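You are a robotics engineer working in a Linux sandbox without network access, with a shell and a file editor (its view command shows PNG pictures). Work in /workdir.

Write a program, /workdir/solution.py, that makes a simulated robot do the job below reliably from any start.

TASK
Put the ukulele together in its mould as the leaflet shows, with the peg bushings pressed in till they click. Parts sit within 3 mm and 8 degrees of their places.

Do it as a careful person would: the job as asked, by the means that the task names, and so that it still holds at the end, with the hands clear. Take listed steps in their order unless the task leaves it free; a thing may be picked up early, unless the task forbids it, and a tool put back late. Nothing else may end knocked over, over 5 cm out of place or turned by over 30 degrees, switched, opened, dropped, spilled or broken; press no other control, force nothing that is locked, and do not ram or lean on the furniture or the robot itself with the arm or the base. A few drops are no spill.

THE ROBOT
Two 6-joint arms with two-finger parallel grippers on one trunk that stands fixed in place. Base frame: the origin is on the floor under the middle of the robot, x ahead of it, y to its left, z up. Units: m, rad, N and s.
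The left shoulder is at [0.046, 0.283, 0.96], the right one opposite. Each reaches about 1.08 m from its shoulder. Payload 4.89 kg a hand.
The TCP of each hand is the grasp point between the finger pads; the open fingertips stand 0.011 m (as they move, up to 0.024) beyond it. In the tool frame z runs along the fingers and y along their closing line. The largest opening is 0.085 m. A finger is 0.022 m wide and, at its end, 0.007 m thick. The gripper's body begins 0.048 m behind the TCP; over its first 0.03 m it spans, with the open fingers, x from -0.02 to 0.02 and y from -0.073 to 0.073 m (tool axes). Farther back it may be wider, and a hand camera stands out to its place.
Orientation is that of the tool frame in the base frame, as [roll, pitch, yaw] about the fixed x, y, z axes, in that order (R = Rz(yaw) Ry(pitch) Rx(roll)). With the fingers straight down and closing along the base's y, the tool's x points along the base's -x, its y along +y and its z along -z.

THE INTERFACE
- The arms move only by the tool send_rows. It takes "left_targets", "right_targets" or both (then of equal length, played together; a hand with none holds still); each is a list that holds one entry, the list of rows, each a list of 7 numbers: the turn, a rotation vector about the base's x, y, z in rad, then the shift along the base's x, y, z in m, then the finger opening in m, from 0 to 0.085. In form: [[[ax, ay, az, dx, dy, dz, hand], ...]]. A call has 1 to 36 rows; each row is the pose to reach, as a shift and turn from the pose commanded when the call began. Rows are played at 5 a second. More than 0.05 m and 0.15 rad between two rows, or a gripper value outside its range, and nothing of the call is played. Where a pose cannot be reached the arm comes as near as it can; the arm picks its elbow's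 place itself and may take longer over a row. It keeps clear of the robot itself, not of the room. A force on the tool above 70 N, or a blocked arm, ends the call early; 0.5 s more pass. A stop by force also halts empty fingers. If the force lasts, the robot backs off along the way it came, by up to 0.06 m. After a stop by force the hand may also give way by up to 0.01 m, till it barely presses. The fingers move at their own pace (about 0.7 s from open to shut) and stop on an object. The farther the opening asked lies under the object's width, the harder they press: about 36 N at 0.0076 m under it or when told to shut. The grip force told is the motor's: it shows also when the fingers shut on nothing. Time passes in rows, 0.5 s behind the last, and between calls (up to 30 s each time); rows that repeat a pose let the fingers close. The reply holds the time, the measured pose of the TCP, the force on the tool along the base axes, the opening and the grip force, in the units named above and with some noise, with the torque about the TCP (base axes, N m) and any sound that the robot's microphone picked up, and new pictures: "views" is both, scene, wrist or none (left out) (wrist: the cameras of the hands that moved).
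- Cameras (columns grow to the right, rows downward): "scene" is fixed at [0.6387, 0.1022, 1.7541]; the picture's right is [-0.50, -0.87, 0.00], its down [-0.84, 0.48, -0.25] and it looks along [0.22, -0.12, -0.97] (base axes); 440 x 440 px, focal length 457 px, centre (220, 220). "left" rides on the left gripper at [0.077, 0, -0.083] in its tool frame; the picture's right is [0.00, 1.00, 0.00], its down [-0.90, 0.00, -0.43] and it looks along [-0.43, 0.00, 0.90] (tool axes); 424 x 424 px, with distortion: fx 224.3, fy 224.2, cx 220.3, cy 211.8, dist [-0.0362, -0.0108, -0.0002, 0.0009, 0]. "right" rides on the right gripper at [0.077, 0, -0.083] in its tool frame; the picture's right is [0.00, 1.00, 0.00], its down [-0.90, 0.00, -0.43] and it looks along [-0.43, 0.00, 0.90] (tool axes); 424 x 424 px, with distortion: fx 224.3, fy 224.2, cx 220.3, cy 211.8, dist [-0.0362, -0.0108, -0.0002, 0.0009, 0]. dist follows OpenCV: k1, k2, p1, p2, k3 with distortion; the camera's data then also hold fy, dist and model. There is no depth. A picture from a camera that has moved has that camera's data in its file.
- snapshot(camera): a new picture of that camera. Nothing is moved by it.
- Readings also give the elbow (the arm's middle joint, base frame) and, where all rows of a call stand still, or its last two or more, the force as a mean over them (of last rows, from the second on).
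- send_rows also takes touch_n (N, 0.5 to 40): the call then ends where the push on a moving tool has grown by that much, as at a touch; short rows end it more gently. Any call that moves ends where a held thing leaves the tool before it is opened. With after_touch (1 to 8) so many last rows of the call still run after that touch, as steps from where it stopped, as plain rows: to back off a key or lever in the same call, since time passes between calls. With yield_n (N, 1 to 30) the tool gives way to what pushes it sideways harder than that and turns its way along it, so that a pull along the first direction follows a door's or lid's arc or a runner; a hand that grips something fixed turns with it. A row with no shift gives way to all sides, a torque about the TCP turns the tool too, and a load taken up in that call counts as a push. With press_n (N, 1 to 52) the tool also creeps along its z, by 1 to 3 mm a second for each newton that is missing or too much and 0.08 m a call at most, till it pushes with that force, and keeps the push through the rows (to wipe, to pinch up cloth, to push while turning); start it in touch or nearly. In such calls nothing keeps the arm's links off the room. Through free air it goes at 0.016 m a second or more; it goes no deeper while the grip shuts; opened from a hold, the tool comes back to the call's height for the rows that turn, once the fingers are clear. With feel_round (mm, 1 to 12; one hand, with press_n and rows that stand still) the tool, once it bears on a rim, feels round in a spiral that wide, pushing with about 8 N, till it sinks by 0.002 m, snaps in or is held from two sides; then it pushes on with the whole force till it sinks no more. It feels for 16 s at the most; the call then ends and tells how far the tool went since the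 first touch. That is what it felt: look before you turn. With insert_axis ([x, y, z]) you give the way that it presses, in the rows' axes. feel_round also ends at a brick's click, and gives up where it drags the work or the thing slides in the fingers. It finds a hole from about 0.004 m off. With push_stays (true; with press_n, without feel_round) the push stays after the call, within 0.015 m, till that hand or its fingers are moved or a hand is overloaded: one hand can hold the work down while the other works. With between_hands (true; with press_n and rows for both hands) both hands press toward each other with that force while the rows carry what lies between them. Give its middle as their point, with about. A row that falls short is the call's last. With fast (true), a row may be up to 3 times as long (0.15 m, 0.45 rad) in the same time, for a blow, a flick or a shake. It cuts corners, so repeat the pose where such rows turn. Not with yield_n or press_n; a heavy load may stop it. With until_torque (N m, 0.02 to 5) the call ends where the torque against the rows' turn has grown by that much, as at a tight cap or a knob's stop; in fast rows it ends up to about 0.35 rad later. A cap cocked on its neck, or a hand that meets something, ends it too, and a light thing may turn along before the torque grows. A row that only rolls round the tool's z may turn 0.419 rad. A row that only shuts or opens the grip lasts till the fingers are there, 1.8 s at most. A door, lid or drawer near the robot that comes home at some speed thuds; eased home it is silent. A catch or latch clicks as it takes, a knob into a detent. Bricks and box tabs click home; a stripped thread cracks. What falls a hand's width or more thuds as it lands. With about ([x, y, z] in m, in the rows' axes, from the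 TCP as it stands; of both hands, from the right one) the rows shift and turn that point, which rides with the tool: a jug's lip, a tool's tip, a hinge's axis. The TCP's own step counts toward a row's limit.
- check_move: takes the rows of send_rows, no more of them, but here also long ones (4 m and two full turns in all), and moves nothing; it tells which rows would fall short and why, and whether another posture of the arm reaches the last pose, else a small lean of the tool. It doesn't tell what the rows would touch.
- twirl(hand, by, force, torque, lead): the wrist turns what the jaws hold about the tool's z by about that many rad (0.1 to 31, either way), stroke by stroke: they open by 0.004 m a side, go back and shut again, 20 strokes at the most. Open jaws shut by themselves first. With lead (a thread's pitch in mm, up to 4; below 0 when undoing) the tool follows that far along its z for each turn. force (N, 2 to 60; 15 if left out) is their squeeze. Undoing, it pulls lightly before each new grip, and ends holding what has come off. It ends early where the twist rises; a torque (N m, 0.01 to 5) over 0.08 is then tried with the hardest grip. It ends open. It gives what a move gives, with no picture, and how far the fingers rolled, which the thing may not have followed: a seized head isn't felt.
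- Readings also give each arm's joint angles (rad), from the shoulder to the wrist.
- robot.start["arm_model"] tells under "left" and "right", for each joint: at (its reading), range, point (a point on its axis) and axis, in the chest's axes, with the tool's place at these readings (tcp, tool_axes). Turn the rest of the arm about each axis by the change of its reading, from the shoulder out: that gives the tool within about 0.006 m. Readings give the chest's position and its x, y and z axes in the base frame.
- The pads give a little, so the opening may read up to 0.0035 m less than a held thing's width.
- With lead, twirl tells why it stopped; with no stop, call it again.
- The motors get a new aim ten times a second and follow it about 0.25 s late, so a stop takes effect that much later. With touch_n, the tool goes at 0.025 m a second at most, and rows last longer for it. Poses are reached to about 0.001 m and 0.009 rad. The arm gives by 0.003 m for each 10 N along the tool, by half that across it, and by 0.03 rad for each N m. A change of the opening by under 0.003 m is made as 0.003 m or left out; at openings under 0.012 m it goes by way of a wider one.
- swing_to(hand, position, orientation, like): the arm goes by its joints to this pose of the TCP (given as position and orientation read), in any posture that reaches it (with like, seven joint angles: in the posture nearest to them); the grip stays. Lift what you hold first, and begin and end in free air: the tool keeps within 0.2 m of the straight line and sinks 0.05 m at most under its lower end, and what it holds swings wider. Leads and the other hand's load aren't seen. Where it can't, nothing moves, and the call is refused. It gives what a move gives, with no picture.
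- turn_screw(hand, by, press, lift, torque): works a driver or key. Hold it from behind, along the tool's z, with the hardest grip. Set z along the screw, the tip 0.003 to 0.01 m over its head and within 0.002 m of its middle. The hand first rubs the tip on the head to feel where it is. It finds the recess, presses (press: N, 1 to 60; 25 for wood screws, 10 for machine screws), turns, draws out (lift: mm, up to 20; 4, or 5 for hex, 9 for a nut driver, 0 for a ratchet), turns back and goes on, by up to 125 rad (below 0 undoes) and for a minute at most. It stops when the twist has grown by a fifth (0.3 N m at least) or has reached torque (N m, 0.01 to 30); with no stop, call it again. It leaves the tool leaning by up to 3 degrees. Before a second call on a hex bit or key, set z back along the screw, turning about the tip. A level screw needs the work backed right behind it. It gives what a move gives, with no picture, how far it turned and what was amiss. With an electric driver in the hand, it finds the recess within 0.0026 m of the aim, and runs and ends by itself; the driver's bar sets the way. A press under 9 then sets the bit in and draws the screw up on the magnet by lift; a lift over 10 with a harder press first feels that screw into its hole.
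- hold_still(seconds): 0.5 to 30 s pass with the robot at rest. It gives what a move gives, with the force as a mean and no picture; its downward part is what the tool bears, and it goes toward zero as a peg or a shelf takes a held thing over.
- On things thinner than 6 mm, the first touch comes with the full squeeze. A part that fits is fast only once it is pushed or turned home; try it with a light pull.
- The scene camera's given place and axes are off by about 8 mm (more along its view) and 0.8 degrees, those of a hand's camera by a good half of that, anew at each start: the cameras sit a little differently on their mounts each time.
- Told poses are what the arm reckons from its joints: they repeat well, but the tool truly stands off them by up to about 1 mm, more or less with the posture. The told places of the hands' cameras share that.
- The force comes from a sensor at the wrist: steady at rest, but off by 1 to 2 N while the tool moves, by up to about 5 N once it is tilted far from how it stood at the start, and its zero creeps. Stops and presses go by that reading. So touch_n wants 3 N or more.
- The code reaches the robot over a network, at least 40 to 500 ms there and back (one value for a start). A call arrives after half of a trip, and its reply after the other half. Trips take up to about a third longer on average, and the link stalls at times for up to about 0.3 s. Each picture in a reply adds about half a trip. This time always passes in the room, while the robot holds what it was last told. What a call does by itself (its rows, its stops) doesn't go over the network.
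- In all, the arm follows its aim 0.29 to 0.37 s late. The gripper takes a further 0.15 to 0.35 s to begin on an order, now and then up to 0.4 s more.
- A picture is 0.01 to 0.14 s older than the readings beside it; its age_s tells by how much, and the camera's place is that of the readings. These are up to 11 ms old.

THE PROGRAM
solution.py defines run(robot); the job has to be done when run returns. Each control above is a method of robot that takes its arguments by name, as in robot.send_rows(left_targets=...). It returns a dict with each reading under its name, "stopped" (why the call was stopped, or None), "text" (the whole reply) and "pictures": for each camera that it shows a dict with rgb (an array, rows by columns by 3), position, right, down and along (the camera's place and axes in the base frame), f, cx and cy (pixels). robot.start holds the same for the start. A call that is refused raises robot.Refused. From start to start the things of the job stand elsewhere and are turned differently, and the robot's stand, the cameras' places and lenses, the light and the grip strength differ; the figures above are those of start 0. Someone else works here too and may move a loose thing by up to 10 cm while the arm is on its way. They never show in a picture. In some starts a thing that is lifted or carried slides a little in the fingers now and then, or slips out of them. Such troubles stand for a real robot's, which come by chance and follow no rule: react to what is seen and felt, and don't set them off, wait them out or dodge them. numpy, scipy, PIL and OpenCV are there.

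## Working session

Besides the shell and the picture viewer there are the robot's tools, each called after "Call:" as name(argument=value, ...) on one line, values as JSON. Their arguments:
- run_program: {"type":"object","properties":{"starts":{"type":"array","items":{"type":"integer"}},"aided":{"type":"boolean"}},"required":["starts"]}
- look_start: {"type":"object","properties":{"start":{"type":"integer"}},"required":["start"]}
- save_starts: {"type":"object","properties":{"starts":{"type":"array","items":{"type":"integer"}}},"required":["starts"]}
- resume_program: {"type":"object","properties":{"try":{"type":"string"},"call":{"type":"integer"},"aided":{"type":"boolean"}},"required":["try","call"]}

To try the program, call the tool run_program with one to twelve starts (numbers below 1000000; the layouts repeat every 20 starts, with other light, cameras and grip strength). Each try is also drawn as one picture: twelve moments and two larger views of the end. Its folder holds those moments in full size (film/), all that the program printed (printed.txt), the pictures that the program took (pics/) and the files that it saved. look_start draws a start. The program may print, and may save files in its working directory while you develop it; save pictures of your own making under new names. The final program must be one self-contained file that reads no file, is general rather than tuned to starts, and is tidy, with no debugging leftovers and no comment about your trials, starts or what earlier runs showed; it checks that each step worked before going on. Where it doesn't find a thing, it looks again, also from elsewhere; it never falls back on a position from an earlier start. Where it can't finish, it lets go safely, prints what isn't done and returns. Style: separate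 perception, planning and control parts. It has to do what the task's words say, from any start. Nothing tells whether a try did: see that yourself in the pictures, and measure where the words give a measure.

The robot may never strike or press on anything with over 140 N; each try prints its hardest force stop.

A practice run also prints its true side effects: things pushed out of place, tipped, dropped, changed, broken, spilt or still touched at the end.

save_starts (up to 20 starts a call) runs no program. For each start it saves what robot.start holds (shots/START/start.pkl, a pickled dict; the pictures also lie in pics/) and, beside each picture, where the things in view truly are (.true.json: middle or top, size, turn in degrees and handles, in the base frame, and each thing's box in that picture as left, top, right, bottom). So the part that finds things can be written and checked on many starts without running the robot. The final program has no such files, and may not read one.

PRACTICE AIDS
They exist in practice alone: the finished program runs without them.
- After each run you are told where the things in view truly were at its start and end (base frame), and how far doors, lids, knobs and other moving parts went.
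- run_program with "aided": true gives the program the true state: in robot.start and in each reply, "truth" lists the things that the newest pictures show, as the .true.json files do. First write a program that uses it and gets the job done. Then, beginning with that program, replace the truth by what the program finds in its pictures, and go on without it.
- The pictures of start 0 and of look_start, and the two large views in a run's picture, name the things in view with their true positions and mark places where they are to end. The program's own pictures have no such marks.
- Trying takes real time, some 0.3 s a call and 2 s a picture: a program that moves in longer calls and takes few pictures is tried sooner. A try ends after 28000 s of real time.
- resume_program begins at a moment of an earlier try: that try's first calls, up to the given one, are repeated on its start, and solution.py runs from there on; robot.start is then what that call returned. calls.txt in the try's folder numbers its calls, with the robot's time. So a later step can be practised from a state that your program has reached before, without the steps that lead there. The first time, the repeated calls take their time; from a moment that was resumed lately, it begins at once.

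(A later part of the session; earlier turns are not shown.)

```bash
cd /workdir/dev/src; cat a_base.py c_edges.py d_hand.py e_kit.py
```

```text
"""Assembles the soprano ukulele in its mould, in the order of the leaflet.

The file has five parts: geometry, the kit's drawings, perception, planning and control.
Lengths are in metres and angles in radians, except in the drawings, which are in millimetres.
"""
from copy import copy
from dataclasses import dataclass, field
from functools import cached_property, lru_cache
from itertools import product, takewhile

import cv2
import numpy as np
from scipy.interpolate import CubicSpline
from scipy.sparse import coo_matrix
from scipy.sparse.csgraph import dijkstra
from scipy.spatial import ConvexHull, cKDTree
from scipy.spatial.transform import Rotation

# ======================================================================================
# Geometry
# ======================================================================================

MM = 1e-3
DEG = np.pi / 180
X, Y, Z = np.eye(3)


def unit(v):
    v = np.asarray(v, float)
    return v / np.maximum(np.linalg.norm(v, axis=-1, keepdims=True), 1e-12)


def cross(a, b):
    return np.array([a[1] * b[2] - a[2] * b[1], a[2] * b[0] - a[0] * b[2], a[0] * b[1] - a[1] * b[0]])


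def turn(vector):
    """The rotation matrix of a rotation vector."""
    return Rotation.from_rotvec(np.asarray(vector, float)).as_matrix()


def turn_vector(matrix):
    return Rotation.from_matrix(matrix).as_rotvec()


def turn_between(a, b):
    """The least rotation that takes one direction to another."""
    axis = cross(a, b)
    return turn(unit(axis) * np.arctan2(np.linalg.norm(axis), a @ b))


def wrap(angle, period=2 * np.pi):
    return (angle + period / 2) % period - period / 2


def heading(angle):
    return np.array([np.cos(angle), np.sin(angle), 0.0])


def bearing(vector):
    return float(np.arctan2(vector[1], vector[0]))


class Pose:
    """A rigid placement: position p and rotation matrix R."""

    def __init__(self, p=(0, 0, 0), R=None):
        self.p = np.array(p, float)
        self.R = np.eye(3) if R is None else np.array(R, float)

    @staticmethod
    def level(p, yaw):
        return Pose(p, turn(Z * yaw))

    def __matmul__(self, other):
        return Pose(self.p + self.R @ other.p, self.R @ other.R)

    def __call__(self, points):
        return np.asarray(points) @ self.R.T + self.p

    @property
    def inv(self):
        return Pose(-self.p @ self.R, self.R.T)

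    @property
    def yaw(self):
        return bearing(self.R[:, 0])

    @property
    def tilt(self):
        return float(np.arccos(np.clip(self.R[2, 2], -1, 1)))

    def shifted(self, step):
        return Pose(self.p + step, self.R)

    def at_height(self, z):
        return Pose(np.r_[self.p[:2], z], self.R)

    def toward(self, other, share):
        """The pose that lies this share of the way to the other."""
        return Pose(self.p + (other.p - self.p) * share, turn(turn_vector(other.R @ self.R.T) * share) @ self.R)

    def apart(self, other):
        """The distance and the angle to the other pose."""
        return np.linalg.norm(other.p - self.p), np.linalg.norm(turn_vector(other.R @ self.R.T))

    def nudged(self, twist):
        """This pose shifted along and turned about its own axes."""
        return self @ Pose(twist[:3], turn(twist[3:]))




# ======================================================================================
# Drawings of the gripper and the kit
# ======================================================================================

@dataclass
class Edges:
    """Sample points on the outlines that a part shows, in the part's own frame."""
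    point: np.ndarray
    tangent: np.ndarray
    outward: np.ndarray
    tint: np.ndarray

    @staticmethod
    def join(parts):
        return Edges(*(np.concatenate([getattr(e, name) for e in parts])
                       for name in ("point", "tangent", "outward", "tint")))

    def only(self, chosen):
        return Edges(self.point[chosen], self.tangent[chosen], self.outward[chosen],
                     self.tint[chosen])


# How the inside of an outline differs from its outside, as weights on log red, green, blue.
LIGHTER = np.array([0.35, 0.45, 0.2])
DARKER = -LIGHTER
REDDER = np.array([1.0, -1.0, 0.0])
WARMER = np.array([0.7, 0.0, -0.7])
PALER = 0.6 * (LIGHTER + WARMER)
EITHER = np.zeros(3)


class Outline:
    """A level line through corners (mm), with the inside on its left.

    With a depth it is the top of a wall. Where that wall faces the camera, 'facing' says
    whether its "top" edge, its "foot" or "none" of them is to be matched.
    """

    def __init__(self, corners, z, tint, closed=True, depth=0.0, facing="top", pitch=2.0,
                 margin=0.8):
        corners = np.asarray(corners, float)
        ends = np.roll(corners, -1, 0)
        points, tangents = [], []
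        for a, b in list(zip(corners, ends))[:None if closed else -1]:
            length = np.linalg.norm(b - a)
            count = max(1, round((length - 2 * margin) / pitch))
            at = margin + (np.arange(count) + 0.5) / count * (length - 2 * margin)
            points.append(a + np.outer(at / length, b - a))
            tangents.append(np.tile(unit(b - a), (count, 1)))
        points, tangents = np.concatenate(points), np.concatenate(tangents)
        tangents = np.c_[tangents, np.zeros(len(points))]
        self.edges = Edges(np.c_[points, np.full(len(points), z)] * MM, tangents,
                           np.cross(tangents, Z), np.tile(tint, (len(points), 1)))
        self.depth, self.facing = depth * MM, facing

    def __call__(self, eye):
        e = self.edges
        if self.facing == "top":
            return e
        faces = np.sum((eye - e.point) * e.outward, 1) > 0
        if self.facing == "none":
            return e.only(~faces)
        return Edges(e.point - np.outer(faces, Z * self.depth), e.tangent, e.outward, e.tint)


def ring(x, y, diameter, z, tint, count=14, **wall):
    angles = np.arange(count) * 2 * np.pi / count
    radius = diameter / 2 / np.cos(np.pi / count)
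    corners = np.c_[x + radius * np.cos(angles), y + radius * np.sin(angles)]
    return Outline(corners, z, tint, pitch=99, margin=0, **wall)


def arc_toward_eye(outline, least):
    """The part of a ring whose normals make at least this cosine with the way to the eye."""
    def arc(eye):
        edges = outline(eye)
        return edges.only(edges.outward @ unit(eye * (1, 1, 0)) > least)
    return arc


def box(x, y, length, width, z, tint, **wall):
    corners = np.array([(-1, -1), (1, -1), (1, 1), (-1, 1)]) * (length / 2, width / 2) + (x, y)
    return Outline(corners, z, tint, **wall)


def both_sides(corners, z, tint, **wall):
    """An open line on the side of negative y, and its mirror image."""
    corners = np.asarray(corners, float)
    return [Outline(c, z, tint, closed=False, **wall) for c in (corners, corners[::-1] * (1, -1))]


def curve(knots, inset=0.0, count=90):
    """A smooth line through the knots, moved to its left by inset."""
    knots = np.asarray(knots, float)
    marks = np.r_[0, np.cumsum(np.linalg.norm(np.diff(knots, axis=0), axis=1))]
    spline, at = CubicSpline(marks, knots), np.linspace(0, marks[-1], count)
    return spline(at) + inset * unit(spline(at, 1))[:, ::-1] * (-1, 1)


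class Shape:
    """The outlines by which a part is recognised."""

    def __init__(self, *outlines):
        self.outlines = outlines

    def __call__(self, eye):
        return Edges.join([outline(eye) for outline in self.outlines])

    def above(self, level):
        """What shows of a part that is sunk in up to this level (mm)."""
        return Shape(*[outline.above(level * MM) if isinstance(outline, Silhouette) else outline
                       for outline in self.outlines])

    def on_any_ground(self, eye):
        """The same edges, whichever side of them is the lighter."""
        edges = self(eye)
        return Edges(edges.point, edges.tangent, edges.outward, 0 * edges.tint)


def line(a, b, outward, tint, count=8):
    """A straight edge from a to b (mm) that is always in view."""
    points = np.linspace(a, b, count) * MM
    edges = Edges(points, *(np.tile(v, (count, 1)) for v in (unit(np.subtract(b, a)), outward, tint)))
    return lambda eye: edges


def prism(corners, low, high):
    """The corner points of an upright convex piece."""
    return np.array([(x, y, z) for z in (low, high) for x, y in corners]) * MM


def block(x, y, length, width, low, high):
    return prism(np.array([(-1, -1), (1, -1), (1, 1), (-1, 1)]) * (length / 2, width / 2) + (x, y), low, high)


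def turned(*profile, x=0.0, y=0.0):
    """The points of a convex piece with round sections, each given as (diameter, z)."""
    angles = np.arange(24) * np.pi / 12
    return np.array([(x + d / 2 * np.cos(a), y + d / 2 * np.sin(a), z) for d, z in profile for a in angles]) * MM


class Silhouette:
    """The outer outline of convex pieces, as seen from any side."""

    def __init__(self, pieces, tint, pitch=1.2):
        self.pieces, self.tint, self.pitch = pieces, tint, pitch * MM

    def above(self, level):
        pieces = [np.maximum(piece, (-1, -1, level)) for piece in self.pieces if piece[:, 2].max() > level]
        return Silhouette(pieces, self.tint, self.pitch / MM)

    def __call__(self, eye):
        sight = np.concatenate(self.pieces).mean(0) - eye
        ahead = unit(sight)
        across = np.linalg.svd(ahead[None])[2][1:]
        across[1] = np.cross(ahead, across[0])

        def flat(points):
            return np.float32((sight @ ahead) / MM * (points - eye) @ across.T / ((points - eye) @ ahead)[:, None])

        rims = [piece[cv2.convexHull(flat(piece), returnPoints=False)[:, 0]] for piece in self.pieces]
        found = []
        for rim in rims:
            steps = np.roll(rim, -1, 0) - rim
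            seen = np.linalg.norm(np.cross(steps, ahead), axis=1) + 1e-9
            marks = np.r_[0, np.cumsum(seen)]
            at = np.arange(self.pitch / 2, marks[-1], self.pitch)
            side = np.searchsorted(marks, at) - 1
            points = rim[side] + steps[side] * ((at - marks[side]) / seen[side])[:, None]
            edges = Edges(points, unit(steps[side]), unit(np.cross(steps[side], points - eye)),
                          np.tile(self.tint, (len(at), 1)))
            others = [flat(other) for other in rims if other is not rim]
            found.append(edges.only(np.array([
                all(cv2.pointPolygonTest(other, tuple(map(float, p)), True) < -0.45 for other in others)
                for p in flat(points)], bool)))
        return Edges.join(found)


# The gripper, in its tool frame.
CAMERA_MOUNT = Pose([0.0769, 0, -0.0834], [[0, -0.9026, -0.4305], [1, 0, 0], [0, -0.4305, 0.9026]])
WIDEST = 0.085
FINGER_WIDTH = 0.022


def fingertip(opening):
    """How far the fingertips stand beyond the TCP; they swing forward as they close."""
    return np.sqrt(0.0575 ** 2 - (0.037 - (WIDEST - opening) / 2) ** 2) - 0.033


def hand_pieces(opening):
    """The gripper as convex pieces: fingers, their links, the body and the camera."""
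    y, tip = opening / 2 / MM, fingertip(opening) / MM
    sections = [
        (11, [(y, tip), (y + 7, tip), (y + 7, tip - 38), (y, tip - 38)]),
        (8, [(y + 7, tip - 4), (y + 13, tip - 8), (y + 16, tip - 38), (y + 2, tip - 38)]),
        (14, [(y + 2, tip - 36), (y + 14, tip - 36), (y + 31, tip - 48), (y + 31, tip - 57), (y + 2, tip - 52)]),
        (20, [(y + 1, tip - 42), (y + 8, tip - 38), (y + 15, tip - 45), (21, -78), (6, -74)]),
        (14, [(y + 20, tip - 47), (y + 31, tip - 48), (58 + y / 4, -62 - y / 2), (58 + y / 4, -95), (28, -90)]),
    ]
    pieces = [np.array([(x, side * a, b) for x in (-half, half) for a, b in corners]) * MM
              for half, corners in sections for side in (-1, 1)]
    return pieces + [block(0, 0, 62, 32, -80, -58), turned((76, -63), (76, -190))]


CAMERA_HOUSING = block(70, 0, 64, 56, -135, -70)


def finger_edges(opening):
    """The edges of the fingers that show in the hand's own camera."""
    y, tip = opening / 2 / MM, fingertip(opening) / MM
    lines = []
    for side in (-1, 1):
        for a, b, outward, tint, count in [
                ((-11, 0.08, -7), (-11, 0.08, -30), -X, DARKER, 8),
                ((-5, -0.12, -0.38), (4, -0.12, -0.38), Z, DARKER, 5),
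                ((11, 1.43, -8), (11, 1.43, -33), -Y, LIGHTER, 8),
                ((11, 6.64, -18), (11, 6.64, -33), Y, LIGHTER, 8),
                ((11, 2.5, -37.5), (11, 5.8, -37.5), -Z, LIGHTER, 4)]:
            mirror = np.array([1, side, 1])
            lines.append(line(np.add(a, (0, y, tip)) * mirror, np.add(b, (0, y, tip)) * mirror,
                              outward * mirror, tint, count))
    return Shape(*lines)


def ahead(tool):
    """The level direction that is up in the picture of the tool's camera."""
    return unit(cross(Z, tool.R[:, 1]))


def way_out(tool):
    """The steepest way up between the pads."""
    return unit(Z - tool.R[:, 1] * tool.R[2, 1])


@dataclass(eq=False)
class Pinch:
    """Where a part may be held (mm). Without a closing line it is round and any will do.

    'depth' is how far below the point the fingers reach, 'gap' how much wider they come.
    A part is put in only by a pinch that holds it 'steady'. In the fingers it is best
    seen at 'sight' degrees from its upright.
    """
    point: tuple
    closing: np.ndarray | None
    width: float
    depth: float = 0.0
    gap: float = 9.0
    cost: float = 0.0
    steady: bool = True
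    sight: float = 0.0


@dataclass(eq=False)
class Kind:
    """The drawing of a part, with its underside at z = 0.

    'rests' are the heights (mm) above the bench at which it may stand, 'pocket' is how deep it
    stands in the tray, 'turns' the number of ways round that it fits (0: any) and 'grain' the
    mesh (mm) on which it is searched. 'slant' is how far (degrees) it may lie from level,
    and 'likeness' the share of its edges that has to show. It is laid out on its 'stand'.
    'falls' are the turns by which it may fall over; then it is held by its 'side_pinches'.
    'in_hand', 'bare' and 'fallen' are its looks between the fingers, out of its pocket and on its side.
    """
    name: str
    shape: Shape
    pieces: list
    pinches: list = field(default_factory=list)
    rests: tuple = (0,)
    pocket: float = 0.0
    turns: int = 1
    grain: float = 3.0
    slant: float = 0.1
    likeness: float = 0.5
    stand: "Kind | None" = None
    falls: tuple = ()
    side_pinches: list = field(default_factory=list)
    in_hand: Shape | None = None
    bare: Shape | None = None
    fallen: Shape | None = None

    def __post_init__(self):
        self.corners = np.concatenate(self.pieces)
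        self.middle = (self.corners.min(0) + self.corners.max(0)) / 2
        self.radius = np.linalg.norm(self.corners - self.middle, axis=1).max()
        self.lies = [turn(vector) for vector in (0 * Z, *self.falls)]
        self.is_round = any(pinch.closing is None for pinch in self.pinches)
        self.is_long = self.radius > 0.05
< truncated lines 401-410 >
...] * (1, -1)]


# The mould, the body, the soundboard and the neck share their x and y: x runs from the neck
# joint toward the tail.
WAIST = np.array([(0.55, 0), (0.71, 15), (1.87, 31.88), (4.93, 42.54), (12.63, 53.31), (25.27, 61.23),
                  (42, 64.15), (59.9, 61.59), (77.88, 55.55), (94.01, 52.26), (110.41, 55.45),
                  (130.38, 66.26), (152.04, 77.89), (178, 82.15), (202.09, 77.72), (220.28, 65.27),
                  (232.86, 46.37), (239.81, 22.25), (240.28, 0)]) * (1, -1)
HEAD = np.array([(-289.14, 0), (-285.5, 10.18), (-281.48, 20), (-276.96, 25.92), (-266, 28.06),
                 (-240, 27.83), (-217.96, 26.29), (-209.62, 24.26), (-204.59, 20)]) * (1, -1)
PEG_PLACES = [(x, y) for x in (-260.8, -223.85) for y in (15, -15)]
NOTCHES = [(42.88, 61), (178.81, 79)]
BRACE_SECTION = (7, 11.7)
NECK_DOWELS = (-170.62, -14.66)
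PIN_ROW = (21, 7, -7, -21)
BOARD, NEST, REST, RIM = 12, 37.1, 51.7, 64.3
NECK_TOP, HEAD_TOP, BRIDGE_TOP = 52.1, 49.25, 8.5


def draw_mould():
    side, lining, inner = curve(WAIST, 3.0), curve(WAIST, 2.0), curve(WAIST, 7.5)
    outlines = [box(x, y, 16.5, 7.05, NEST, DARKER) for x, y in PEG_PLACES]
    outlines += [
        box(-242.33, 0, 77.2, 60.5, NEST, LIGHTER, pitch=5, margin=4),
        Outline([(23.5, -45), (23.5, 45)], RIM, LIGHTER, closed=False, pitch=4),
        Outline([(227.5, 35), (227.5, -35)], RIM, LIGHTER, closed=False, pitch=4),
        *both_sides([(12.7, 0), (12.7, -9.7), (0, -7)], RIM, LIGHTER, pitch=1.5, margin=1.5)]
    for stretch in (lining[4:21], lining[25:60], lining[64:]):
        outlines += both_sides(stretch, RIM, LIGHTER, pitch=99)
    for x, y in NOTCHES:
        for cheek in ([(x - 3.75, -y), (x - 3.75, 4 - y)], [(x + 3.75, 4 - y), (x + 3.75, -y)]):
            outlines += both_sides(cheek, RIM, LIGHTER, pitch=1, margin=0.5)
    pieces = [block(-158, 0, 274, 71, 0, BOARD),
              prism(mirrored([(-21, -35), (-13, -84), (128, -94), (257, -94)]), 0, BOARD),
              block(-242.33, 0, 77.2, 60.5, BOARD, NEST), block(-159, 0, 24, 32, BOARD, REST),
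              prism(mirrored(side[side[:, 0] < 24]), BOARD, RIM),
              prism(mirrored(side[side[:, 0] > 227]), BOARD, RIM)]
    for y in (-1, 1):
        pieces += [prism(np.r_[side[k:k + 5], inner[k:k + 5]] * (1, y), BOARD, RIM) for k in range(16, 80, 4)]
        pieces += [turned((7, BOARD), (7, 74), x=x, y=y * out) for x, out in ((11.5, 58), (95, 56.5), (221, 72))]
    return Kind("mould", Shape(*outlines), pieces)


def draw_base_board():
    """What shows of the mould beside the neck."""
    return Shape(*both_sides([(-195, -35.2), (-23, -35.2)], BOARD, PALER, facing="none", pitch=4),
                 *both_sides([(-20.5, -40), (-14, -80)], BOARD, PALER, facing="none"),
                 *both_sides([(-11, -84.2), (20, -84.2)], BOARD, PALER, facing="none", pitch=3))


def draw_hollow():
    """The open body as it shows from afar: red inside its pale lining."""
    inner = curve(WAIST, 7.5, 36)
    inner = mirrored(inner[(inner[:, 0] > 23.5) & (inner[:, 0] < 228)])
    return Kind("body", Shape(Outline(inner, RIM, REDDER, pitch=9)), [prism(inner, 0, RIM)], grain=4)


def stand_pieces(span, length, height):
    """Two rails and the low bar that joins them."""
    return [block(x, 0, 10, length, 0, height) for x in (-span / 2, span / 2)] + [block(0, 0, span - 10, 18, 0, 4)]


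def draw_soundboard():
    side = curve(WAIST)
    shape = Shape(ring(82.8, 0, 43.3, 2.5, DARKER, count=40),
                  *[ring(164.3, y, 4.8, 2.5, DARKER, count=10) for y in PIN_ROW],
                  *both_sides(side[3:], 2.5, LIGHTER, pitch=99, facing="none"),
                  *both_sides([(13.4, 0), (13.4, -10.56), (0, -7.75)], 2.5, LIGHTER, pitch=2, margin=1.5, facing="none"))
    hole = np.array([82.8, 0])
    sectors = [np.r_[side[a:b + 1:3], side[[b]], hole + 21.5 * unit(side[[a, b]] - hole)]
               for a, b in ((0, 18), (18, 36), (36, 57), (57, 89))]
    pieces = [prism(sector * (1, y), 0, 2.5) for sector in sectors for y in (-1, 1)]

    def across_hole(places, cost, steady):
        spans = hole - mirrored(side[places])
        return [Pinch((*(hole - span / 2 - 10.5 * unit(span)), 1.25), np.r_[unit(span), 0], np.linalg.norm(span) - 21,
                      8, 12, cost, steady) for span in spans]

    pinches = across_hole(slice(8, 12), 0, True) + across_hole(slice(14, 48, 5), 5, False)
    riser = Kind("riser", Shape(), [piece - 4 * MM * X for piece in stand_pieces(147, 84, 12)])
    return Kind("soundboard", shape, pieces, pinches, rests=(12, 0), stand=riser)


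def dowel(x, y, foot):
    """A round-topped locating pin."""
    sections = [(3 * np.cos(angle), foot + 3.2 + 1.5 * np.sin(angle)) for angle in (0, 0.4, 0.8, 1.2, 1.5)]
    return Silhouette([turned((3, foot), *sections, x=x, y=y)], -REDDER, 0.8)


def draw_neck_top():
    """What the fretboard is lined up with."""
    return Shape(*[dowel(x, 0, NECK_TOP) for x in NECK_DOWELS],
                 *both_sides([(-190, -18.08), (-5, -22.4)], NECK_TOP, REDDER, facing="none", pitch=8))


def draw_nut_slot():
    """What the nut is lined up with: the fretboard's end."""
    return Shape(Outline([(-114.5, 17), (-114.5, -17)], 4.7, DARKER - REDDER, closed=False, pitch=1.5),
                 *both_sides([(-113, -18), (-45, -19.65)], 4.7, EITHER, facing="none", pitch=3))


def draw_neck():
    head = curve(HEAD, count=30)
    shape = Shape(*[ring(x, y, 8.3, HEAD_TOP, DARKER) for x, y in PEG_PLACES],
                  *[dowel(x, 0, NECK_TOP) for x in NECK_DOWELS],
                  *both_sides([(-190, -18.06), (0, -22.54), (0, -6), (12.07, -8.5), (12.07, 0)], NECK_TOP, REDDER,
                              facing="none", pitch=3),
                  *both_sides(head, HEAD_TOP, REDDER, facing="none", pitch=99))
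    pieces = [prism(mirrored(head[::3]), 37, HEAD_TOP), block(-197.3, 0, 3.6, 35, NECK_TOP, NECK_TOP + 3),
              prism(mirrored([(-205, -18), (0, -22.54)]), 32, NECK_TOP),
              block(-20, 0, 40, 43, 0, NECK_TOP), block(6, 0, 12, 17, 0, NECK_TOP)]
    pinches = [Pinch((x, 0, NECK_TOP - 6), Y, 45 + x * 0.047, 10, 14) for x in (-115, -100)]
    cradle = [block(-21.5, 0, 24, 66, 0, 37), *[block(-21.5, y, 24, 11, 0, 46) for y in (-27.5, 27.5)]]
    return Kind("neck", shape, pieces, pinches, slant=0.4, stand=Kind("cradle", Shape(), cradle))


def draw_fretboard():
    corners = mirrored([(-114.5, -17.96), (114.5, -23.51)])
    shape = Shape(Outline(corners, 4.7, REDDER, facing="none", pitch=4),
                  *[ring(x, 0, 4.6, 4.7, LIGHTER, count=10) for x in (-35.67, -6.63, 31.15, 81.22)],
                  *[ring(x, 0, 3.5, 4.7, DARKER, count=8) for x in (-95.3, 60.68)])
    pinches = [Pinch((x, 0, 3), Y, 41.5 + x * 0.048, 3.2, 12, abs(x) / 40) for x in (0, -20, 20)]
    marks = np.linspace(*corners[:2], 9)
    slices = [prism(mirrored(marks[k:k + 2]), 0, 5) for k in range(8)]
    return Kind("fretboard", shape, slices, pinches, rests=(12, 0), grain=2,
                stand=Kind("riser", Shape(), stand_pieces(140, 29, 12)))


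def draw_bridge():
    body = block(0, 0, 24, 70, 0, BRIDGE_TOP)
    shape = Shape(Silhouette([body], REDDER, 2.5), box(-6, 0, 3.53, 50.7, BRIDGE_TOP, DARKER, pitch=3),
                  *[ring(5.55, y, 5.1, BRIDGE_TOP, DARKER - REDDER, count=10) for y in PIN_ROW],
                  *[ring(0, y, 3.5, BRIDGE_TOP, DARKER - REDDER, count=8) for y in (-30, 30)])
    pinches = [Pinch((0, 0, 5.5), X, 24, 4.2), Pinch((0, 0, 5.5), Y, 70, 4.2)]
    return Kind("bridge", shape, [body], pinches, rests=(0, 14), grain=1.5, falls=(Y * np.pi / 2, -Y * np.pi / 2, Y * np.pi),
                side_pinches=[Pinch((x, 0, 4.25), Y, 70, steady=False) for x in (-8, 0, 8)])


def draw_bar(name, width, length, height, pinch):
    body = block(0, 0, width, length, 0, height)
    return Kind(name, Shape(Silhouette([body], PALER, width / 2.5)), [body], [pinch], rests=(11, 0), pocket=3, turns=2,
                grain=1.2, falls=(Y * np.pi / 2,), in_hand=Shape(Silhouette([body], EITHER, width / 8)),
                side_pinches=[Pinch((0, 0, height - 3), Y, length, steady=False)])


def draw_brace(name, length):
    width, height = BRACE_SECTION
    body = block(0, 0, width, length, 0, height)
    sides = np.array([X, -X, Z, -Z])
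    faces = [Silhouette([body[(body - body.mean(0)) @ side > 0]], PALER, 2.5) for side in sides]

    def nearest_face(eye):
        return faces[np.argmax(sides @ eye)](eye)

    places = [y for y in np.arange(-60, 61, 10) if abs(y) < length / 2 - 12]
    pinches = [Pinch((0, y, z), closing, across, depth, cost=abs(y) / 20, steady=abs(y) < 25)
               for y in places for z, closing, across, depth in ((8, X, width, 5), (height / 2, Z, height, 2.6))]
    shape = Shape(nearest_face, Silhouette([body], WARMER, 5))
    slices = [block(0, y, width, length / 8, 0, height) for y in (np.arange(8) - 3.5) * length / 8]
    return Kind(name, shape, slices, pinches, rests=(8, 4, 0), turns=2, grain=2, slant=0.4, falls=(Y * np.pi / 2,),
                in_hand=Shape(Silhouette([body], EITHER, 0.9)), fallen=shape)


def draw_peg():
    pieces = [block(0, 0, 16, 6.4, 0, 14.8), turned((13.1, 15.2), (13.1, 26.2)), turned((5, 26.2), (5, 49.7))]
    gleam = [block(0, 0, 14.3, 5.5, 0, 13.8), turned((11.4, 14.4), (11.4, 25.7)), turned((2.8, 25.7), (2.8, 50))]
    shape = Shape(Silhouette(pieces[1:], EITHER), ring(0, 0, 13.1, 26.2, WARMER), ring(0, 0, 3, 49.7, LIGHTER, count=8))
    in_hand = Shape(arc_toward_eye(ring(0, 0, 13, 26.2, EITHER, count=32), -0.75),
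                    Silhouette([turned((4.9, 26.2), (4.9, 48.2), (3.6, 48.8))], EITHER, 0.9))
    return Kind("tuning peg", shape, pieces, [Pinch((0, 0, 20), None, 13.1, 7)], rests=(5,), pocket=9, turns=2,
                grain=1.2, falls=(X * np.pi / 2, Y * np.pi / 2), in_hand=in_hand,
                bare=Shape(Silhouette(pieces, EITHER), *shape.outlines[1:]), fallen=Shape(Silhouette(gleam, EITHER)),
                side_pinches=[Pinch((0, 0, 42), X, 5), Pinch((0, 0, 42), Y, 5)])


def draw_bushing():
    pieces = [turned((7.8, 0), (7.8, 6.8)), turned((12.4, 6.8), (12.4, 9.7))]
    shape = Shape(Silhouette(pieces, PALER), ring(0, 0, 5.6, 9.7, DARKER, count=12))
    return Kind("peg bushing", shape, pieces, [Pinch((0, 0, 8.2), None, 12.4, 3.5, 7)], rests=(14, 0), turns=0, grain=1.2,
                falls=(X * 71 * DEG, unit(X + Y) * np.pi),
                side_pinches=[Pinch((0, 0, 8.2), X, 12.4, steady=False), Pinch((0, 0, 2.5), X, 7.8, steady=False)])


def draw_pin():
    egg = [(7.8 * np.sqrt(1 - t * t), 25.5 + 5.5 * t) for t in (-0.85, -0.7, -0.4, 0, 0.4, 0.7, 0.88)]
    pieces = [turned((2.4, 0), (4, 1.3), (4.5, 21)), turned(*egg)]
    shape = Shape(Silhouette(pieces, DARKER), ring(0, 0, 2.8, 30.3, LIGHTER, count=8))
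    return Kind("bridge pin", shape, pieces, [Pinch((0, 0, 25.5), None, 7.8, 5, sight=28)], rests=(4,), pocket=10, turns=0,
                grain=1.0, falls=(X * 86 * DEG,), in_hand=Shape(Silhouette(pieces, EITHER, 0.7)),
                side_pinches=[Pinch((0, 0, 25.5), X, 7.8, sight=28)])


def draw_tray():
    posts = [(x, 18) for x in (38, 74, 110, 146)]
    shape = Shape(box(0, 0, 341, 68, 14, np.array([0, -1.0, 1.0]), pitch=8, facing="none"),
                  *[ring(x, y, 4.5, 20, WARMER, count=8) for x, y in posts])
    return Kind("tray", shape, [block(0, 0, 341, 68, 0, 14), *[turned((5, 14), (5, 21), x=x, y=y) for x, y in posts]], grain=2)


def draw_rack():
    shape = Shape(*[box(x, 0, 10, 56, 8, REDDER, pitch=3) for x in (-40, 40)],
                  *both_sides([(-33, -9), (33, -9)], 4, WARMER, pitch=4))
    return Kind("rack", shape, stand_pieces(80, 56, 8), turns=2, grain=2, likeness=0.3)


MOULD, HOLLOW, TRAY, RACK = draw_mould(), draw_hollow(), draw_tray(), draw_rack()
SOUNDBOARD, NECK, FRETBOARD, BRIDGE = draw_soundboard(), draw_neck(), draw_fretboard(), draw_bridge()
SHORT_BRACE, LONG_BRACE = BRACES = draw_brace("short brace", 122), draw_brace("long brace", 158)
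PEG, BUSHING, PIN = draw_peg(), draw_bushing(), draw_pin()
NUT, SADDLE = BARS = (draw_bar("nut", 4.8, 35.5, 9.5, Pinch((0, 0, 7.3), X, 4.8, 3, sight=50)),
                      draw_bar("saddle", 3, 49.6, 11.3, Pinch((0, 0, 8.8), X, 3, 3.6)))


@dataclass(eq=False)
class Step:
    """One part's way into its host. All heights are in millimetres.

    The part meets its host at 'entry' above its seat, where its 'keys' have to be within
    'play' of their places. It may be let go as 'early' above its seat; with a 'drop' it is let
    go at least that high, and falls home. Once seated, it hides up to 'sunk'.
    With a 'lead', it goes down in that pose beside its seat's, and 'nudge' is the force (N) that helps it
    over a rim. It is sighted from its 'views': a step back, and steps along the host's x and y.
    As 'proof' that it sits, this share of its edges has to show there.
    """
    kind: Kind
    host: Kind
    place: tuple
    entry: float
    keys: list
    play: float = 0.25
    early: float = 0.0
    drop: float = 0.0
    sunk: float = 0.0
    lead: Pose | None = None
    views: tuple = ((22, 0, 0),)
    nudge: float = 8.0
    landmarks: Shape | None = None
    proof: float = 0.68

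    @property
    def seat(self):
        return Pose(np.array(self.place) * MM)


def leaflet():
    """The steps in the order of the leaflet."""
    steps = [Step(kind, MOULD, (x, 0, RIM - 11.7), 11.7, [(0, -y), (0, y)], play=0.4, early=1, sunk=11)
             for kind, (x, y) in zip(BRACES, NOTCHES)]
    steps += [Step(SOUNDBOARD, MOULD, (0, 0, RIM), 9.7, [(10, 0), (220, 0)], play=0.45, early=3.5)]
    steps += [Step(PEG, MOULD, (x, y, NEST - 10.1), 10.1, [(-7, 0), (7, 0)], early=4.5, sunk=10.1)
              for x, y in PEG_PLACES]
    heel_clear = Pose(np.array([-0.5, 0, NECK_TOP]) * MM, turn(Y * DEG)) @ Pose(-Z * NECK_TOP * MM)
    steps += [Step(NECK, MOULD, (-0.3, 0, RIM + 2.5 - NECK_TOP), NECK_TOP, [(6, 0)], play=0.4, early=1,
                   lead=heel_clear, nudge=0, landmarks=draw_base_board())]
    steps += [Step(BUSHING, NECK, (x, y, HEAD_TOP - 6.8), 19.6, [(0, 0)], play=0.3, early=9, drop=9, sunk=6.8)
              for x, y in PEG_PLACES]
    steps += [Step(FRETBOARD, NECK, (-75.33, 0, NECK_TOP), 4.7, [(-95, 0), (61, 0)], play=0.3,
                   views=((130, 0, -36), (22, 0, -36)), landmarks=draw_neck_top()),
              Step(BRIDGE, SOUNDBOARD, (158.75, 0, 2.5), 4.5, [(0, -30), (0, 30)]),
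              Step(NUT, FRETBOARD, (-117.35, 0, 0), 5, [(0, -15), (0, 15)], early=1.5, sunk=3,
                   views=((42, 0, 0),), landmarks=draw_nut_slot()),
              Step(SADDLE, BRIDGE, (-6, 0, BRIDGE_TOP - 5), 5, [(0, -24), (0, 24)], early=0.5, sunk=5,
                   views=((30, 0, 0),))]
    steps += [Step(PIN, BRIDGE, (5.55, y, BRIDGE_TOP - 22.3), 22.3, [(0, 0)], early=16, drop=8, sunk=22.3,
                   views=((15, 26, 0),), proof=0.45)
              for y in PIN_ROW]
    return steps
```

```bash
cd /workdir/dev/src; cat h_bench.py f_picture.py; sed -n 42,62p e_kit.py
```

```text
MOUNT_PRIOR = np.array([4, 4, 8, 7, 7, 7]) * MM
FEW_EDGES = 12


def fit_fingers(picture):
    """How a hand's camera sits, from the look of its fingers alone, as a twist of the mount."""
    views = [(picture, finger_edges(picture.opening), lambda twist: CAMERA_MOUNT.nudged(twist).inv)]
    sideways = (-7, -3.5, 0, 3.5, 7)
    starts = [np.r_[x, y, z, 0, 0, 0] * MM for x in sideways for y in sideways for z in (-14, -7, 0, 7, 14)]
    fits = [fit_edges(views, MOUNT_PRIOR * (1, 1, 1, 0, 0, 0), (4, 2), start) for start in starts]
    fits = [fit_edges(views, MOUNT_PRIOR, (3, 2, 1.5), fit.values) for fit in sorted(fits, key=lambda f: -f.match)[:8]]
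    return max(fits, key=lambda fit: fit.match).values


def calibrate(pictures, mould):
    """Finds how a hand's camera sits, and where the mould stands, from several views of it."""
    fingers = [picture.twin(uncovered=True) for picture in pictures[:3]]
    twist = fit_fingers(fingers[0])
    for picture in pictures:
        picture.aim(CAMERA_MOUNT.nudged(twist))
    middle = mould(MOULD.middle)
    stances = [standing(MOULD, mould.p[2] + step) for step in np.arange(-30, 31, 7.5) * MM]
    yaws = mould.yaw + np.arange(-4, 4.1, 0.5) * DEG
    mould = Search(pictures, MOULD, middle - 0.045, middle + 0.045).best(stances, yaws=yaws)[0][1]
    views = [(picture, finger_edges(picture.opening), lambda v: CAMERA_MOUNT.nudged(v[:6]).inv) for picture in fingers]
    views += [(picture, MOULD.shape,
               lambda v, tool=picture.tool: (tool @ CAMERA_MOUNT.nudged(v[:6])).inv @ mould.nudged(v[6:]))
              for picture in pictures]
    fit = fit_edges(views, np.r_[MOUNT_PRIOR, sureness(5, 5, 0.03, 1)], (6, 4, 3, 2, 1.5, 1.5), np.r_[twist, np.zeros(6)])
    found = mould.nudged(fit.values[6:])
    return CAMERA_MOUNT.nudged(fit.values[:6]), Pose.level(found.p, found.yaw), fit


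@dataclass(eq=False)
class Thing:
    """Something on the bench. A part is 'astray' if it doesn't stand as the kit is laid out."""
    kind: Kind
    pose: Pose
    seated: bool = False
    astray: bool = False

    @property
    def shape(self):
        return self.kind.look(self.pose) if self.astray else self.kind.shape.above(self.kind.pocket)

    @property
    def middle(self):
        return self.pose(self.kind.middle)

    @property
    def pieces(self):
        return [self.pose(piece) for piece in self.kind.pieces]


class Relief:
    """How high things stand on the bench, as a map."""

    def __init__(self, floor, pieces):
        corners = np.concatenate(pieces)[:, :2]
        self.corner, self.size = corners.min(0) - 0.09, np.int32((np.ptp(corners, axis=0) + 0.18) / MM)
        self.heights = np.full(self.size[::-1], floor, np.float32)
        for piece in sorted(pieces, key=lambda piece: piece[:, 2].max()):
            outline = cv2.convexHull(np.int32((piece[:, :2] - self.corner) / MM * 16))
            cv2.fillConvexPoly(self.heights, outline, float(max(piece[:, 2].max(), floor)), shift=4)
        self.widened = {0: self.heights}

    def height(self, points, margin_mm=0):
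        """The height of the highest thing within the margin of each point, or the lowest for a margin below 0."""
        if margin_mm not in self.widened:
            form = cv2.MORPH_ELLIPSE if margin_mm <= 10 else cv2.MORPH_RECT
            widen = cv2.dilate if margin_mm > 0 else cv2.erode
            self.widened[margin_mm] = widen(self.heights, cv2.getStructuringElement(form, (2 * abs(margin_mm) + 1,) * 2))
        cells = np.clip(np.rint((points[..., :2] - self.corner) / MM).astype(int), 0, self.size - 1)
        return self.widened[margin_mm][cells[..., 1], cells[..., 0]]

    def clearance(self, points, margin_mm=0):
        return float(np.min(points[..., 2] - self.height(points, margin_mm)))


def cover(picture, things, level):
    """Hides what the things cover of all that lies under this level."""
    picture.hide(Pose(), [np.maximum(piece, (-9, -9, level)) for thing in things for piece in thing.pieces
                          if piece[:, 2].max() > level + 1.5 * MM], margin=1)


def best_views(pictures, point, count=3):
    return sorted(pictures, key=lambda picture: -picture.view_of(point))[:count]


def lying_frame(kind, pose):
    """Axes at a brace's middle, with y along it toward the robot's left and z up, and its half sizes."""
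    along = pose.R[:, 1] * np.sign(pose.R[:, 1] @ (-0.4, 1, 0))
    up = max(pose.R.T[::2], key=lambda axis: abs(axis[2]))
    up = up * np.sign(up[2])
    frame = Pose(pose(kind.middle), np.c_[cross(along, up), along, up])
    return frame, frame.inv(pose(kind.corners)).max(0)


def rested(kind, pose, ground):
    """The pose in which a brace at this place comes to rest on the ground."""
    frame, half = lying_frame(kind, pose)
    marks = np.linspace(-half[1], half[1], 81)
    heights = ground.height(frame(np.outer(marks, Y)), 1)
    slopes = np.tan(np.arange(-20, 20.1, 0.1) * DEG)
    levels = (heights - np.outer(slopes, marks)).max(1)
    best = np.argmin(levels + 1e-3 * np.abs(slopes))
    R = turn(Z * (bearing(frame.R[:, 1]) - np.pi / 2)) @ turn(X * np.arctan(slopes[best]))
    return Pose(np.r_[frame.p[:2], levels[best] + half[2]], R) @ frame.inv @ pose


def evenness(picture, kind, pose):
    """Near 1 if a brace's top has one colour from end to end, and that colour ends with it."""
    frame, half = lying_frame(kind, pose)
    marks = np.r_[np.linspace(-1, 1, 30) * (half[1] - 2.5 * MM), np.array([-1, 1]) * (half[1] + 4 * MM)]
    pixels = picture.project(frame(np.outer(marks, Y) + half * Z))
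    colours, shown = picture.sample(picture.log, pixels), picture.shows(pixels)
    if shown[:30].sum() < 10:
        return 0.3
    change = colours - np.median(colours[:30][shown[:30]], axis=0)
    alike = (np.ptp(change, axis=1) < 0.12) & (np.abs(change.mean(1)) < 0.25)
    return alike[:30][shown[:30]].mean() ** 3 * 0.6 ** np.sum(alike[30:] | ~shown[30:])


def spot(pictures, kind, bench, low, high, count, earlier=()):
    """The poses of up to count parts that stand as they are laid out, between two corners, best first."""
    prior, stances, ground = sureness(3, 0.3, kind.slant, 5), bench.stances(kind), bench.relief()
    starts = Search(pictures, kind, low, high, earlier).best(stances, count + 4)
    if kind in BRACES:
        middle = starts[0][1](kind.middle)
        near = Search(pictures, kind, middle - 0.015, middle + 0.015)
        starts += [near.best([stance])[0] for stance in stances]
    found = []
    for score, pose in starts:
        if score > 0.35:
            views = best_views(pictures, pose(kind.middle))
            for spans in [(5, 3), (3, 2, 1.5)][kind not in BRACES:]:
                pose = rested(kind, pose, ground) if kind in BRACES else pose
                pose, fit = refit(kind.shape.above(kind.pocket), pose, pivot_of(kind, pose), views, prior, spans)
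            if fit.match > kind.likeness and fit.seen > 15:
                even = max(evenness(view, kind, pose) for view in views) if kind in BRACES else 1
                found.append((score * fit.match * even, pose))
    chosen = []
    for _, pose in sorted(found, key=lambda entry: -entry[0]):
        if all(np.linalg.norm(pose(kind.middle) - other(kind.middle)) > 0.007 for other in chosen):
            chosen.append(pose)
    return chosen[:count]


class Bench:
    """What is known to stand on the bench.

    'homes' are the poses of the big parts on their stands, and the 'album' shows the bench as it was found.
    Beyond the kit, to both sides, other things may stand: the 'CLUTTER'.
    """
    SEARCH_ORDER = [SOUNDBOARD, NECK, TRAY, FRETBOARD, RACK, LONG_BRACE, SHORT_BRACE, BRIDGE, SADDLE, NUT,
                    BUSHING, PEG, PIN]
    CLUTTER = [block(-550, -215, 300, 400, 0, 45), block(410, -100, 300, 600, 0, 45)]

    def __init__(self, mould):
        self.mould, self.floor = mould, mould.p[2]
        self.things = [Thing(MOULD, mould, seated=True)]
        self.homes, self.album = {}, []
        corners = self.places((-400, 300), (-320, 160))
        self.area = corners.min(0), corners.max(0)

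    def of_kind(self, kind, seated):
        return [thing for thing in self.things if thing.kind is kind and thing.seated == seated]

    def missing(self, kind):
        return (4 if kind in (PEG, BUSHING, PIN) else 1) - sum(thing.kind is kind for thing in self.things)

    def pieces(self, without=None):
        return [piece for thing in self.things if thing is not without for piece in thing.pieces]

    def relief(self, without=None):
        return Relief(self.floor, self.pieces(without))

    def places(self, along, across):
        """Points on the bench at all pairs of these distances (mm) from the mould's origin."""
        return self.mould(np.array(list(product(along, across, (0,)))) * MM)

    def stances(self, kind):
        found = [standing(kind, self.floor + rest * MM) for rest in kind.rests]
        if kind in BRACES:
            found += [standing(kind, self.floor + rest * MM, turn(Y * np.pi / 2)) for rest in (0, 8)]
        return found

    def take_stock(self, pictures):
        """Looks in the pictures for all that is missing."""
        self.album += [picture.twin() for picture in pictures]
        hidden = []
        for kind in filter(self.missing, self.SEARCH_ORDER):
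            for thing in self.things:
                if thing not in hidden and (thing.kind.pinches or thing.seated):
                    hidden.append(thing)
                    for picture in pictures:
                        picture.hide(thing.pose, thing.kind.pieces, margin=0)
            for pose in spot(pictures, kind, self, *self.area, self.missing(kind)):
                self.add(Thing(kind, pose))

    def add(self, thing):
        """Notes a part, and the stand under it. A peg hides its button, but its pocket holds that along the tray."""
        kind = thing.kind
        for tray in self.of_kind(TRAY, False):
            if kind is PEG and not thing.astray and thing.pose.p[2] > self.floor + 2 * MM:
                thing.pose = Pose.level(thing.pose.p, tray.pose.yaw)
        if kind.stand and kind not in self.homes and not thing.astray:
            self.homes[kind] = thing.pose
            self.things.append(Thing(kind.stand, Pose.level(thing.middle, self.mould.yaw).at_height(self.floor)))
        self.things.append(thing)

    def blot(self, thing):
        """Takes a part out of the album, since it is not the bench's own."""
        for picture in self.album:
            picture.hide(thing.pose, thing.kind.pieces)


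def relocate(thing, pictures, bench):
    """The pose of a loose thing that should still lie where it was; None if it doesn't."""
    kind = thing.kind
    for picture in pictures:
        cover(picture, [other for other in bench.things if other is not thing], thing.pose(kind.corners)[:, 2].max())
    yaw = 0 if kind.is_round and abs(thing.pose.R[2, 2]) > 0.9 else 2
    pose, fit = refit(thing.shape, thing.pose, pivot_of(kind, thing.pose), pictures,
                      sureness(2, 0.45, kind.slant, yaw), (6, 4, 2.5, 1.5, 1.5)[2 * thing.astray:])
    return pose if fit.match > 0.5 - 0.1 * thing.astray and fit.seen > 10 else None


def agreement(picture, shape, pose, span=1.0):
    """The share of a part's edges that show within a span (pixels); its ends count as much as its sides."""
    placed = picture.camera.inv @ pose
    edges = shape(placed.inv.p)
    edges = edges.only(picture.shows(picture.pixels(placed(edges.point))))
    if len(edges.point) < 3:
        return 0.0
    edges, shares = balanced(edges)
    offset, weight = picture.find_edges(*picture.normals(edges, placed), edges.tint, max(span, 1.5))
    return float(shares @ ((np.abs(offset) < span) & (weight > 0.2)) / shares.sum())


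def measure_held(picture, kind, expected, point, up):
    """The pose of a part that should be in the fingers, though it may have slid; None if it doesn't show.

    'up' is the direction in which the part was lifted off its ground; its place is surest that way.
    If the fingers hide it, it is taken to be where they pinched it.
    """
    across = picture.tool.R[:, 1]
    pivot = Pose(expected(point), np.c_[cross(across, up), across, up])
    shape, local = kind.in_hand or kind.shape.on_any_ground, pivot.inv @ expected
    roll, pitch = (2, 2) if kind is PIN else (0.5, 0.25 if kind in BRACES else 0.8)
    prior = np.array([1.5 * MM, 0.5 * MM, 0.4 * MM, roll * DEG, pitch * DEG, 0.5 * DEG])
    pose, fit = refit(shape, expected, pivot, [picture], prior, (4, 3, 2, 1.5, 1.5))
    if fit.seen < FEW_EDGES:
        return expected
    best = agreement(picture, shape, pose)
    if best < 0.8:
        pitches = range(-30, 31, 3) if kind in (PIN, *BRACES) else (0, -3, 3)
        slides = [np.array([x * MM, 0, z * MM, 0, pitch * DEG, 0])
                  for x, z, pitch in product(range(-8, 9, 2), (0, -2, -4, -6), pitches)]
        slides.sort(key=lambda slide: np.linalg.norm(slide * (10, 0, 10, 0, 0.3, 0))
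                    - agreement(picture, shape, pivot.nudged(slide) @ local, 2.5))
        needed = max(best + 0.15, 0.85) if best > 0.45 else 0.6
        loose = prior + (0, 0, 0.8 * MM, 0, 1.2 * DEG, 0)
        for slide in slides[:6]:
            moved = pivot.nudged(slide)
            other, fit = refit(shape, moved @ local, moved, [picture], loose, (3, 2, 1.5, 1.5))
            if fit.seen >= FEW_EDGES and (score := agreement(picture, shape, other)) > needed:
                pose, best, needed = other, score, score + 0.02
    return pose if best > 0.45 else None


def measure_host(pictures, shape, pose, point):
    """Where a seated part is, as these pictures have it, most surely near the point."""
    prior = sureness(1.2, 0.6, 0.15, 0.3)
    found, fit = refit(shape, pose, Pose(point, pose.R), pictures, prior, (4, 3, 2, 1.5, 1.5))
    return found if fit.match > 0.4 and fit.seen > 10 else pose


def measure_seated(picture, step, seat):
    """The pose of a part that should be in its seat; None if it doesn't show there."""
    kind = step.kind
    yaw = 0 if kind.is_round else 2
    shape = kind.shape.above(step.sunk).on_any_ground
    pose = refit(shape, seat, pivot_of(kind, seat), [picture], sureness(1.5, 0.5, 0.3, yaw), (4, 3, 2, 1.5, 1.5))[0]
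    return pose if agreement(picture, shape, pose) > step.proof else None


# ======================================================================================
# Perception
# ======================================================================================

EDGE_NOISE = 0.5


def told_pose(data):
    axes = np.transpose([data["right"], data["down"], data["along"]])
    return Pose(data["position"], Rotation.from_matrix(axes).as_matrix())


class Picture:
    """A picture with its lens and the pose of its camera (x right, y down, z ahead)."""

    def __init__(self, data, camera, tool=None, opening=None):
        self.camera, self.tool, self.opening = camera, tool, opening
        self.rgb = np.asarray(data["rgb"], np.float32)
        self.log = np.log(cv2.GaussianBlur(self.rgb, (0, 0), 0.6) + 12)
        self.focal = np.array([data["f"], data.get("fy", data["f"])])
        self.centre = np.array([data["cx"], data["cy"]]) - 0.5
        self.distortion = np.array(data.get("dist", np.zeros(5)), float)
        self.clear = np.ones(self.rgb.shape[:2], np.uint8)

    def pixels(self, points):
        """Where points, given in the camera's frame, show in the picture."""
        depth = np.maximum(points[..., 2], 5 * MM)
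        x, y = points[..., 0] / depth, points[..., 1] / depth
        k1, k2, p1, p2, k3 = self.distortion
        r = np.minimum(x * x + y * y, 3.0)
        gain = 1 + r * (k1 + r * (k2 + r * k3))
        bent = np.stack([x * gain + 2 * p1 * x * y + p2 * (r + 2 * x * x),
                         y * gain + p1 * (r + 2 * y * y) + 2 * p2 * x * y], -1)
        return bent * self.focal + self.centre

    def aim(self, mount):
        """Places the camera of a hand's picture on its mount, and hides the hand."""
        self.camera = self.tool @ mount
        self.clear[:] = 1
        self.hide(self.tool, hand_pieces(self.opening))

    def twin(self, uncovered=False):
        """A copy in which other things can be hidden."""
        other = copy(self)
        other.clear = self.clear | uncovered
        return other

    def project(self, points):
        return self.pixels(self.camera.inv(points))

    def hide(self, pose, pieces, margin=2):
        """Notes that these pieces cover what lies behind them."""
        placed = self.camera.inv @ pose
        for piece in pieces:
            points = placed(piece)
            points = points[points[:, 2] > 0.01]
            if len(points) > 2:
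                outline = cv2.convexHull(np.int32(np.rint(self.pixels(points))))
                cv2.fillConvexPoly(self.clear, outline, 0)
                cv2.polylines(self.clear, [outline], True, 0, 2 * margin + 1)

    def sample(self, image, pixels, how=cv2.INTER_LINEAR):
        grid = np.asarray(pixels, np.float32).reshape(len(pixels), -1, 2)
        values = cv2.remap(image, grid, None, how)
        return values.reshape(pixels.shape[:-1] + image.shape[2:])

    def shows(self, pixels):
        size = np.array(self.clear.shape[::-1])
        inside = np.all((pixels > 4) & (pixels < size - 5), -1)
        return inside & (self.sample(self.clear, pixels, cv2.INTER_NEAREST) > 0)

    def view_of(self, point):
        """How well a point shows: 0 if not at all, more from near and from above."""
        sight = self.camera.p - point
        return float(self.shows(self.project(point[None]))[0] * unit(sight)[2] ** 2 / np.linalg.norm(sight))

    def normals(self, edges, placed):
        """The pixels of the edges of a part (placed in the camera's frame) and their normals."""
        at = self.pixels(placed(edges.point))
        along = self.pixels(placed(edges.point + edges.tangent * 0.2 * MM)) - at
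        out = self.pixels(placed(edges.point + edges.outward * 0.2 * MM)) - at
        normal = unit(along[:, ::-1] * (1, -1))
        return at, normal * np.where(np.sum(normal * out, 1) < 0, -1, 1)[:, None]

    def find_edges(self, at, normal, tint, span):
        """Looks along each normal for a step of the right tint.

        Returns how far out each step lies, in pixels, and a weight that is 0 where none is.
        """
        offsets = np.arange(-span - 1.5, span + 1.6, 0.5)
        line = at[:, None] + offsets[None, :, None] * normal[:, None]
        side = normal[:, None, ::-1] * (0.7, -0.7)
        colour = sum(self.sample(self.rgb, line + k * side, cv2.INTER_CUBIC) for k in (-1, 0, 1)) / 3
        log = np.log(np.maximum(colour, 0) + 12)
        change = log[:, :-4] - log[:, 4:]
        right_way = np.einsum("nkc,nc->nk", change, tint)
        right_way += ~tint.any(1)[:, None] * np.abs(change).mean(2)
        slope = np.linalg.norm(colour[:, :-4] + colour[:, 1:-3] - colour[:, 3:-1] - colour[:, 4:], axis=2)
        offsets = offsets[2:-2]
        peak = (slope[:, 1:-1] >= slope[:, :-2]) & (slope[:, 1:-1] > slope[:, 2:])
        merit = np.sqrt(np.maximum(right_way[:, 1:-1], 0)) * peak
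        merit *= np.exp(-0.5 * (offsets[1:-1] / (0.8 * span)) ** 2)
        best = np.argmax(merit, 1) + 1
        rows = np.arange(len(at))
        low, mid, high = (slope[rows, best + k] for k in (-1, 0, 1))
        between = 0.25 * (low - high) / np.minimum(low - 2 * mid + high, -1e-6)
        weight = np.clip((right_way[rows, best] - 0.04) / 0.12, 0, 1) * peak[rows, best - 1]
        return offsets[best] + np.clip(between, -0.25, 0.25), weight


@dataclass
class Fit:
    """What a fit found: its values, the share of edges matched and how sure the values are."""
    values: np.ndarray
    match: float
    seen: int
    spread: np.ndarray


def fit_edges(views, prior, spans=(5, 3, 2, 1.5, 1.5), start=None):
    """Finds the values that lay model edges on the edges in pictures.

    Each view is (picture, shape, place), where place(values) is the pose of the shape in
    that camera's frame. The values are expected near 0, give or take 'prior'.
    """
    prior = np.asarray(prior, float)
    values = np.zeros(len(prior)) if start is None else np.array(start, float)
    free = np.flatnonzero(prior > 0)
    spread = prior.copy()
    for span in spans:
        slopes, offsets, weights = [np.zeros((0, len(free)))], [np.zeros(0)], [np.zeros(0)]
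        for picture, shape, place in views:
            placed = place(values)
            edges = shape(placed.inv.p)
            edges = edges.only(picture.shows(picture.pixels(placed(edges.point))))
            if not len(edges.point):
                continue
            at, normal = picture.normals(edges, placed)
            offset, weight = picture.find_edges(at, normal, edges.tint, span)
            steps = np.eye(len(prior))[free] * 1e-5
            moved = [picture.pixels(place(values + step)(edges.point)) - at for step in steps]
            slopes.append(np.einsum("pnk,nk->np", np.reshape(moved, (-1, len(at), 2)), normal) / 1e-5)
            offsets.append(offset)
            weights.append(weight)
        slope, offset, weight = map(np.concatenate, (slopes, offsets, weights))
        step = np.zeros(len(free))
        for softness in (1.0, 0.5, 0.3, 0.25, 0.25):
            miss = offset - slope @ step
            trust = weight / (1 + (miss / (softness * span)) ** 2) ** 2 / EDGE_NOISE ** 2
            normal_matrix = slope.T @ (slope * trust[:, None]) + np.diag(prior[free] ** -2)
            step = np.linalg.solve(normal_matrix,
                                   slope.T @ (trust * offset) - values[free] / prior[free] ** 2)
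        values[free] += step
        spread[free] = np.sqrt(np.diag(np.linalg.inv(normal_matrix)))
    matched = (np.abs(offset - slope @ step) < 0.8) & (weight > 0.2)
    return Fit(values, float(matched.sum() / max(len(matched), 1)), len(matched), spread)
    stand: "Kind | None" = None
    falls: tuple = ()
    side_pinches: list = field(default_factory=list)
    in_hand: Shape | None = None
    bare: Shape | None = None
    fallen: Shape | None = None

    def __post_init__(self):
        self.corners = np.concatenate(self.pieces)
        self.middle = (self.corners.min(0) + self.corners.max(0)) / 2
        self.radius = np.linalg.norm(self.corners - self.middle, axis=1).max()
        self.lies = [turn(vector) for vector in (0 * Z, *self.falls)]
        self.is_round = any(pinch.closing is None for pinch in self.pinches)
        self.is_long = self.radius > 0.05

    def look(self, pose):
        """The edges that the part shows in this pose, whatever it lies on."""
        if pose.tilt < 0.7:
            return (self.bare or self.shape).on_any_ground
        return (self.fallen or Shape(Silhouette(self.pieces, EITHER, self.grain))).on_any_ground
```

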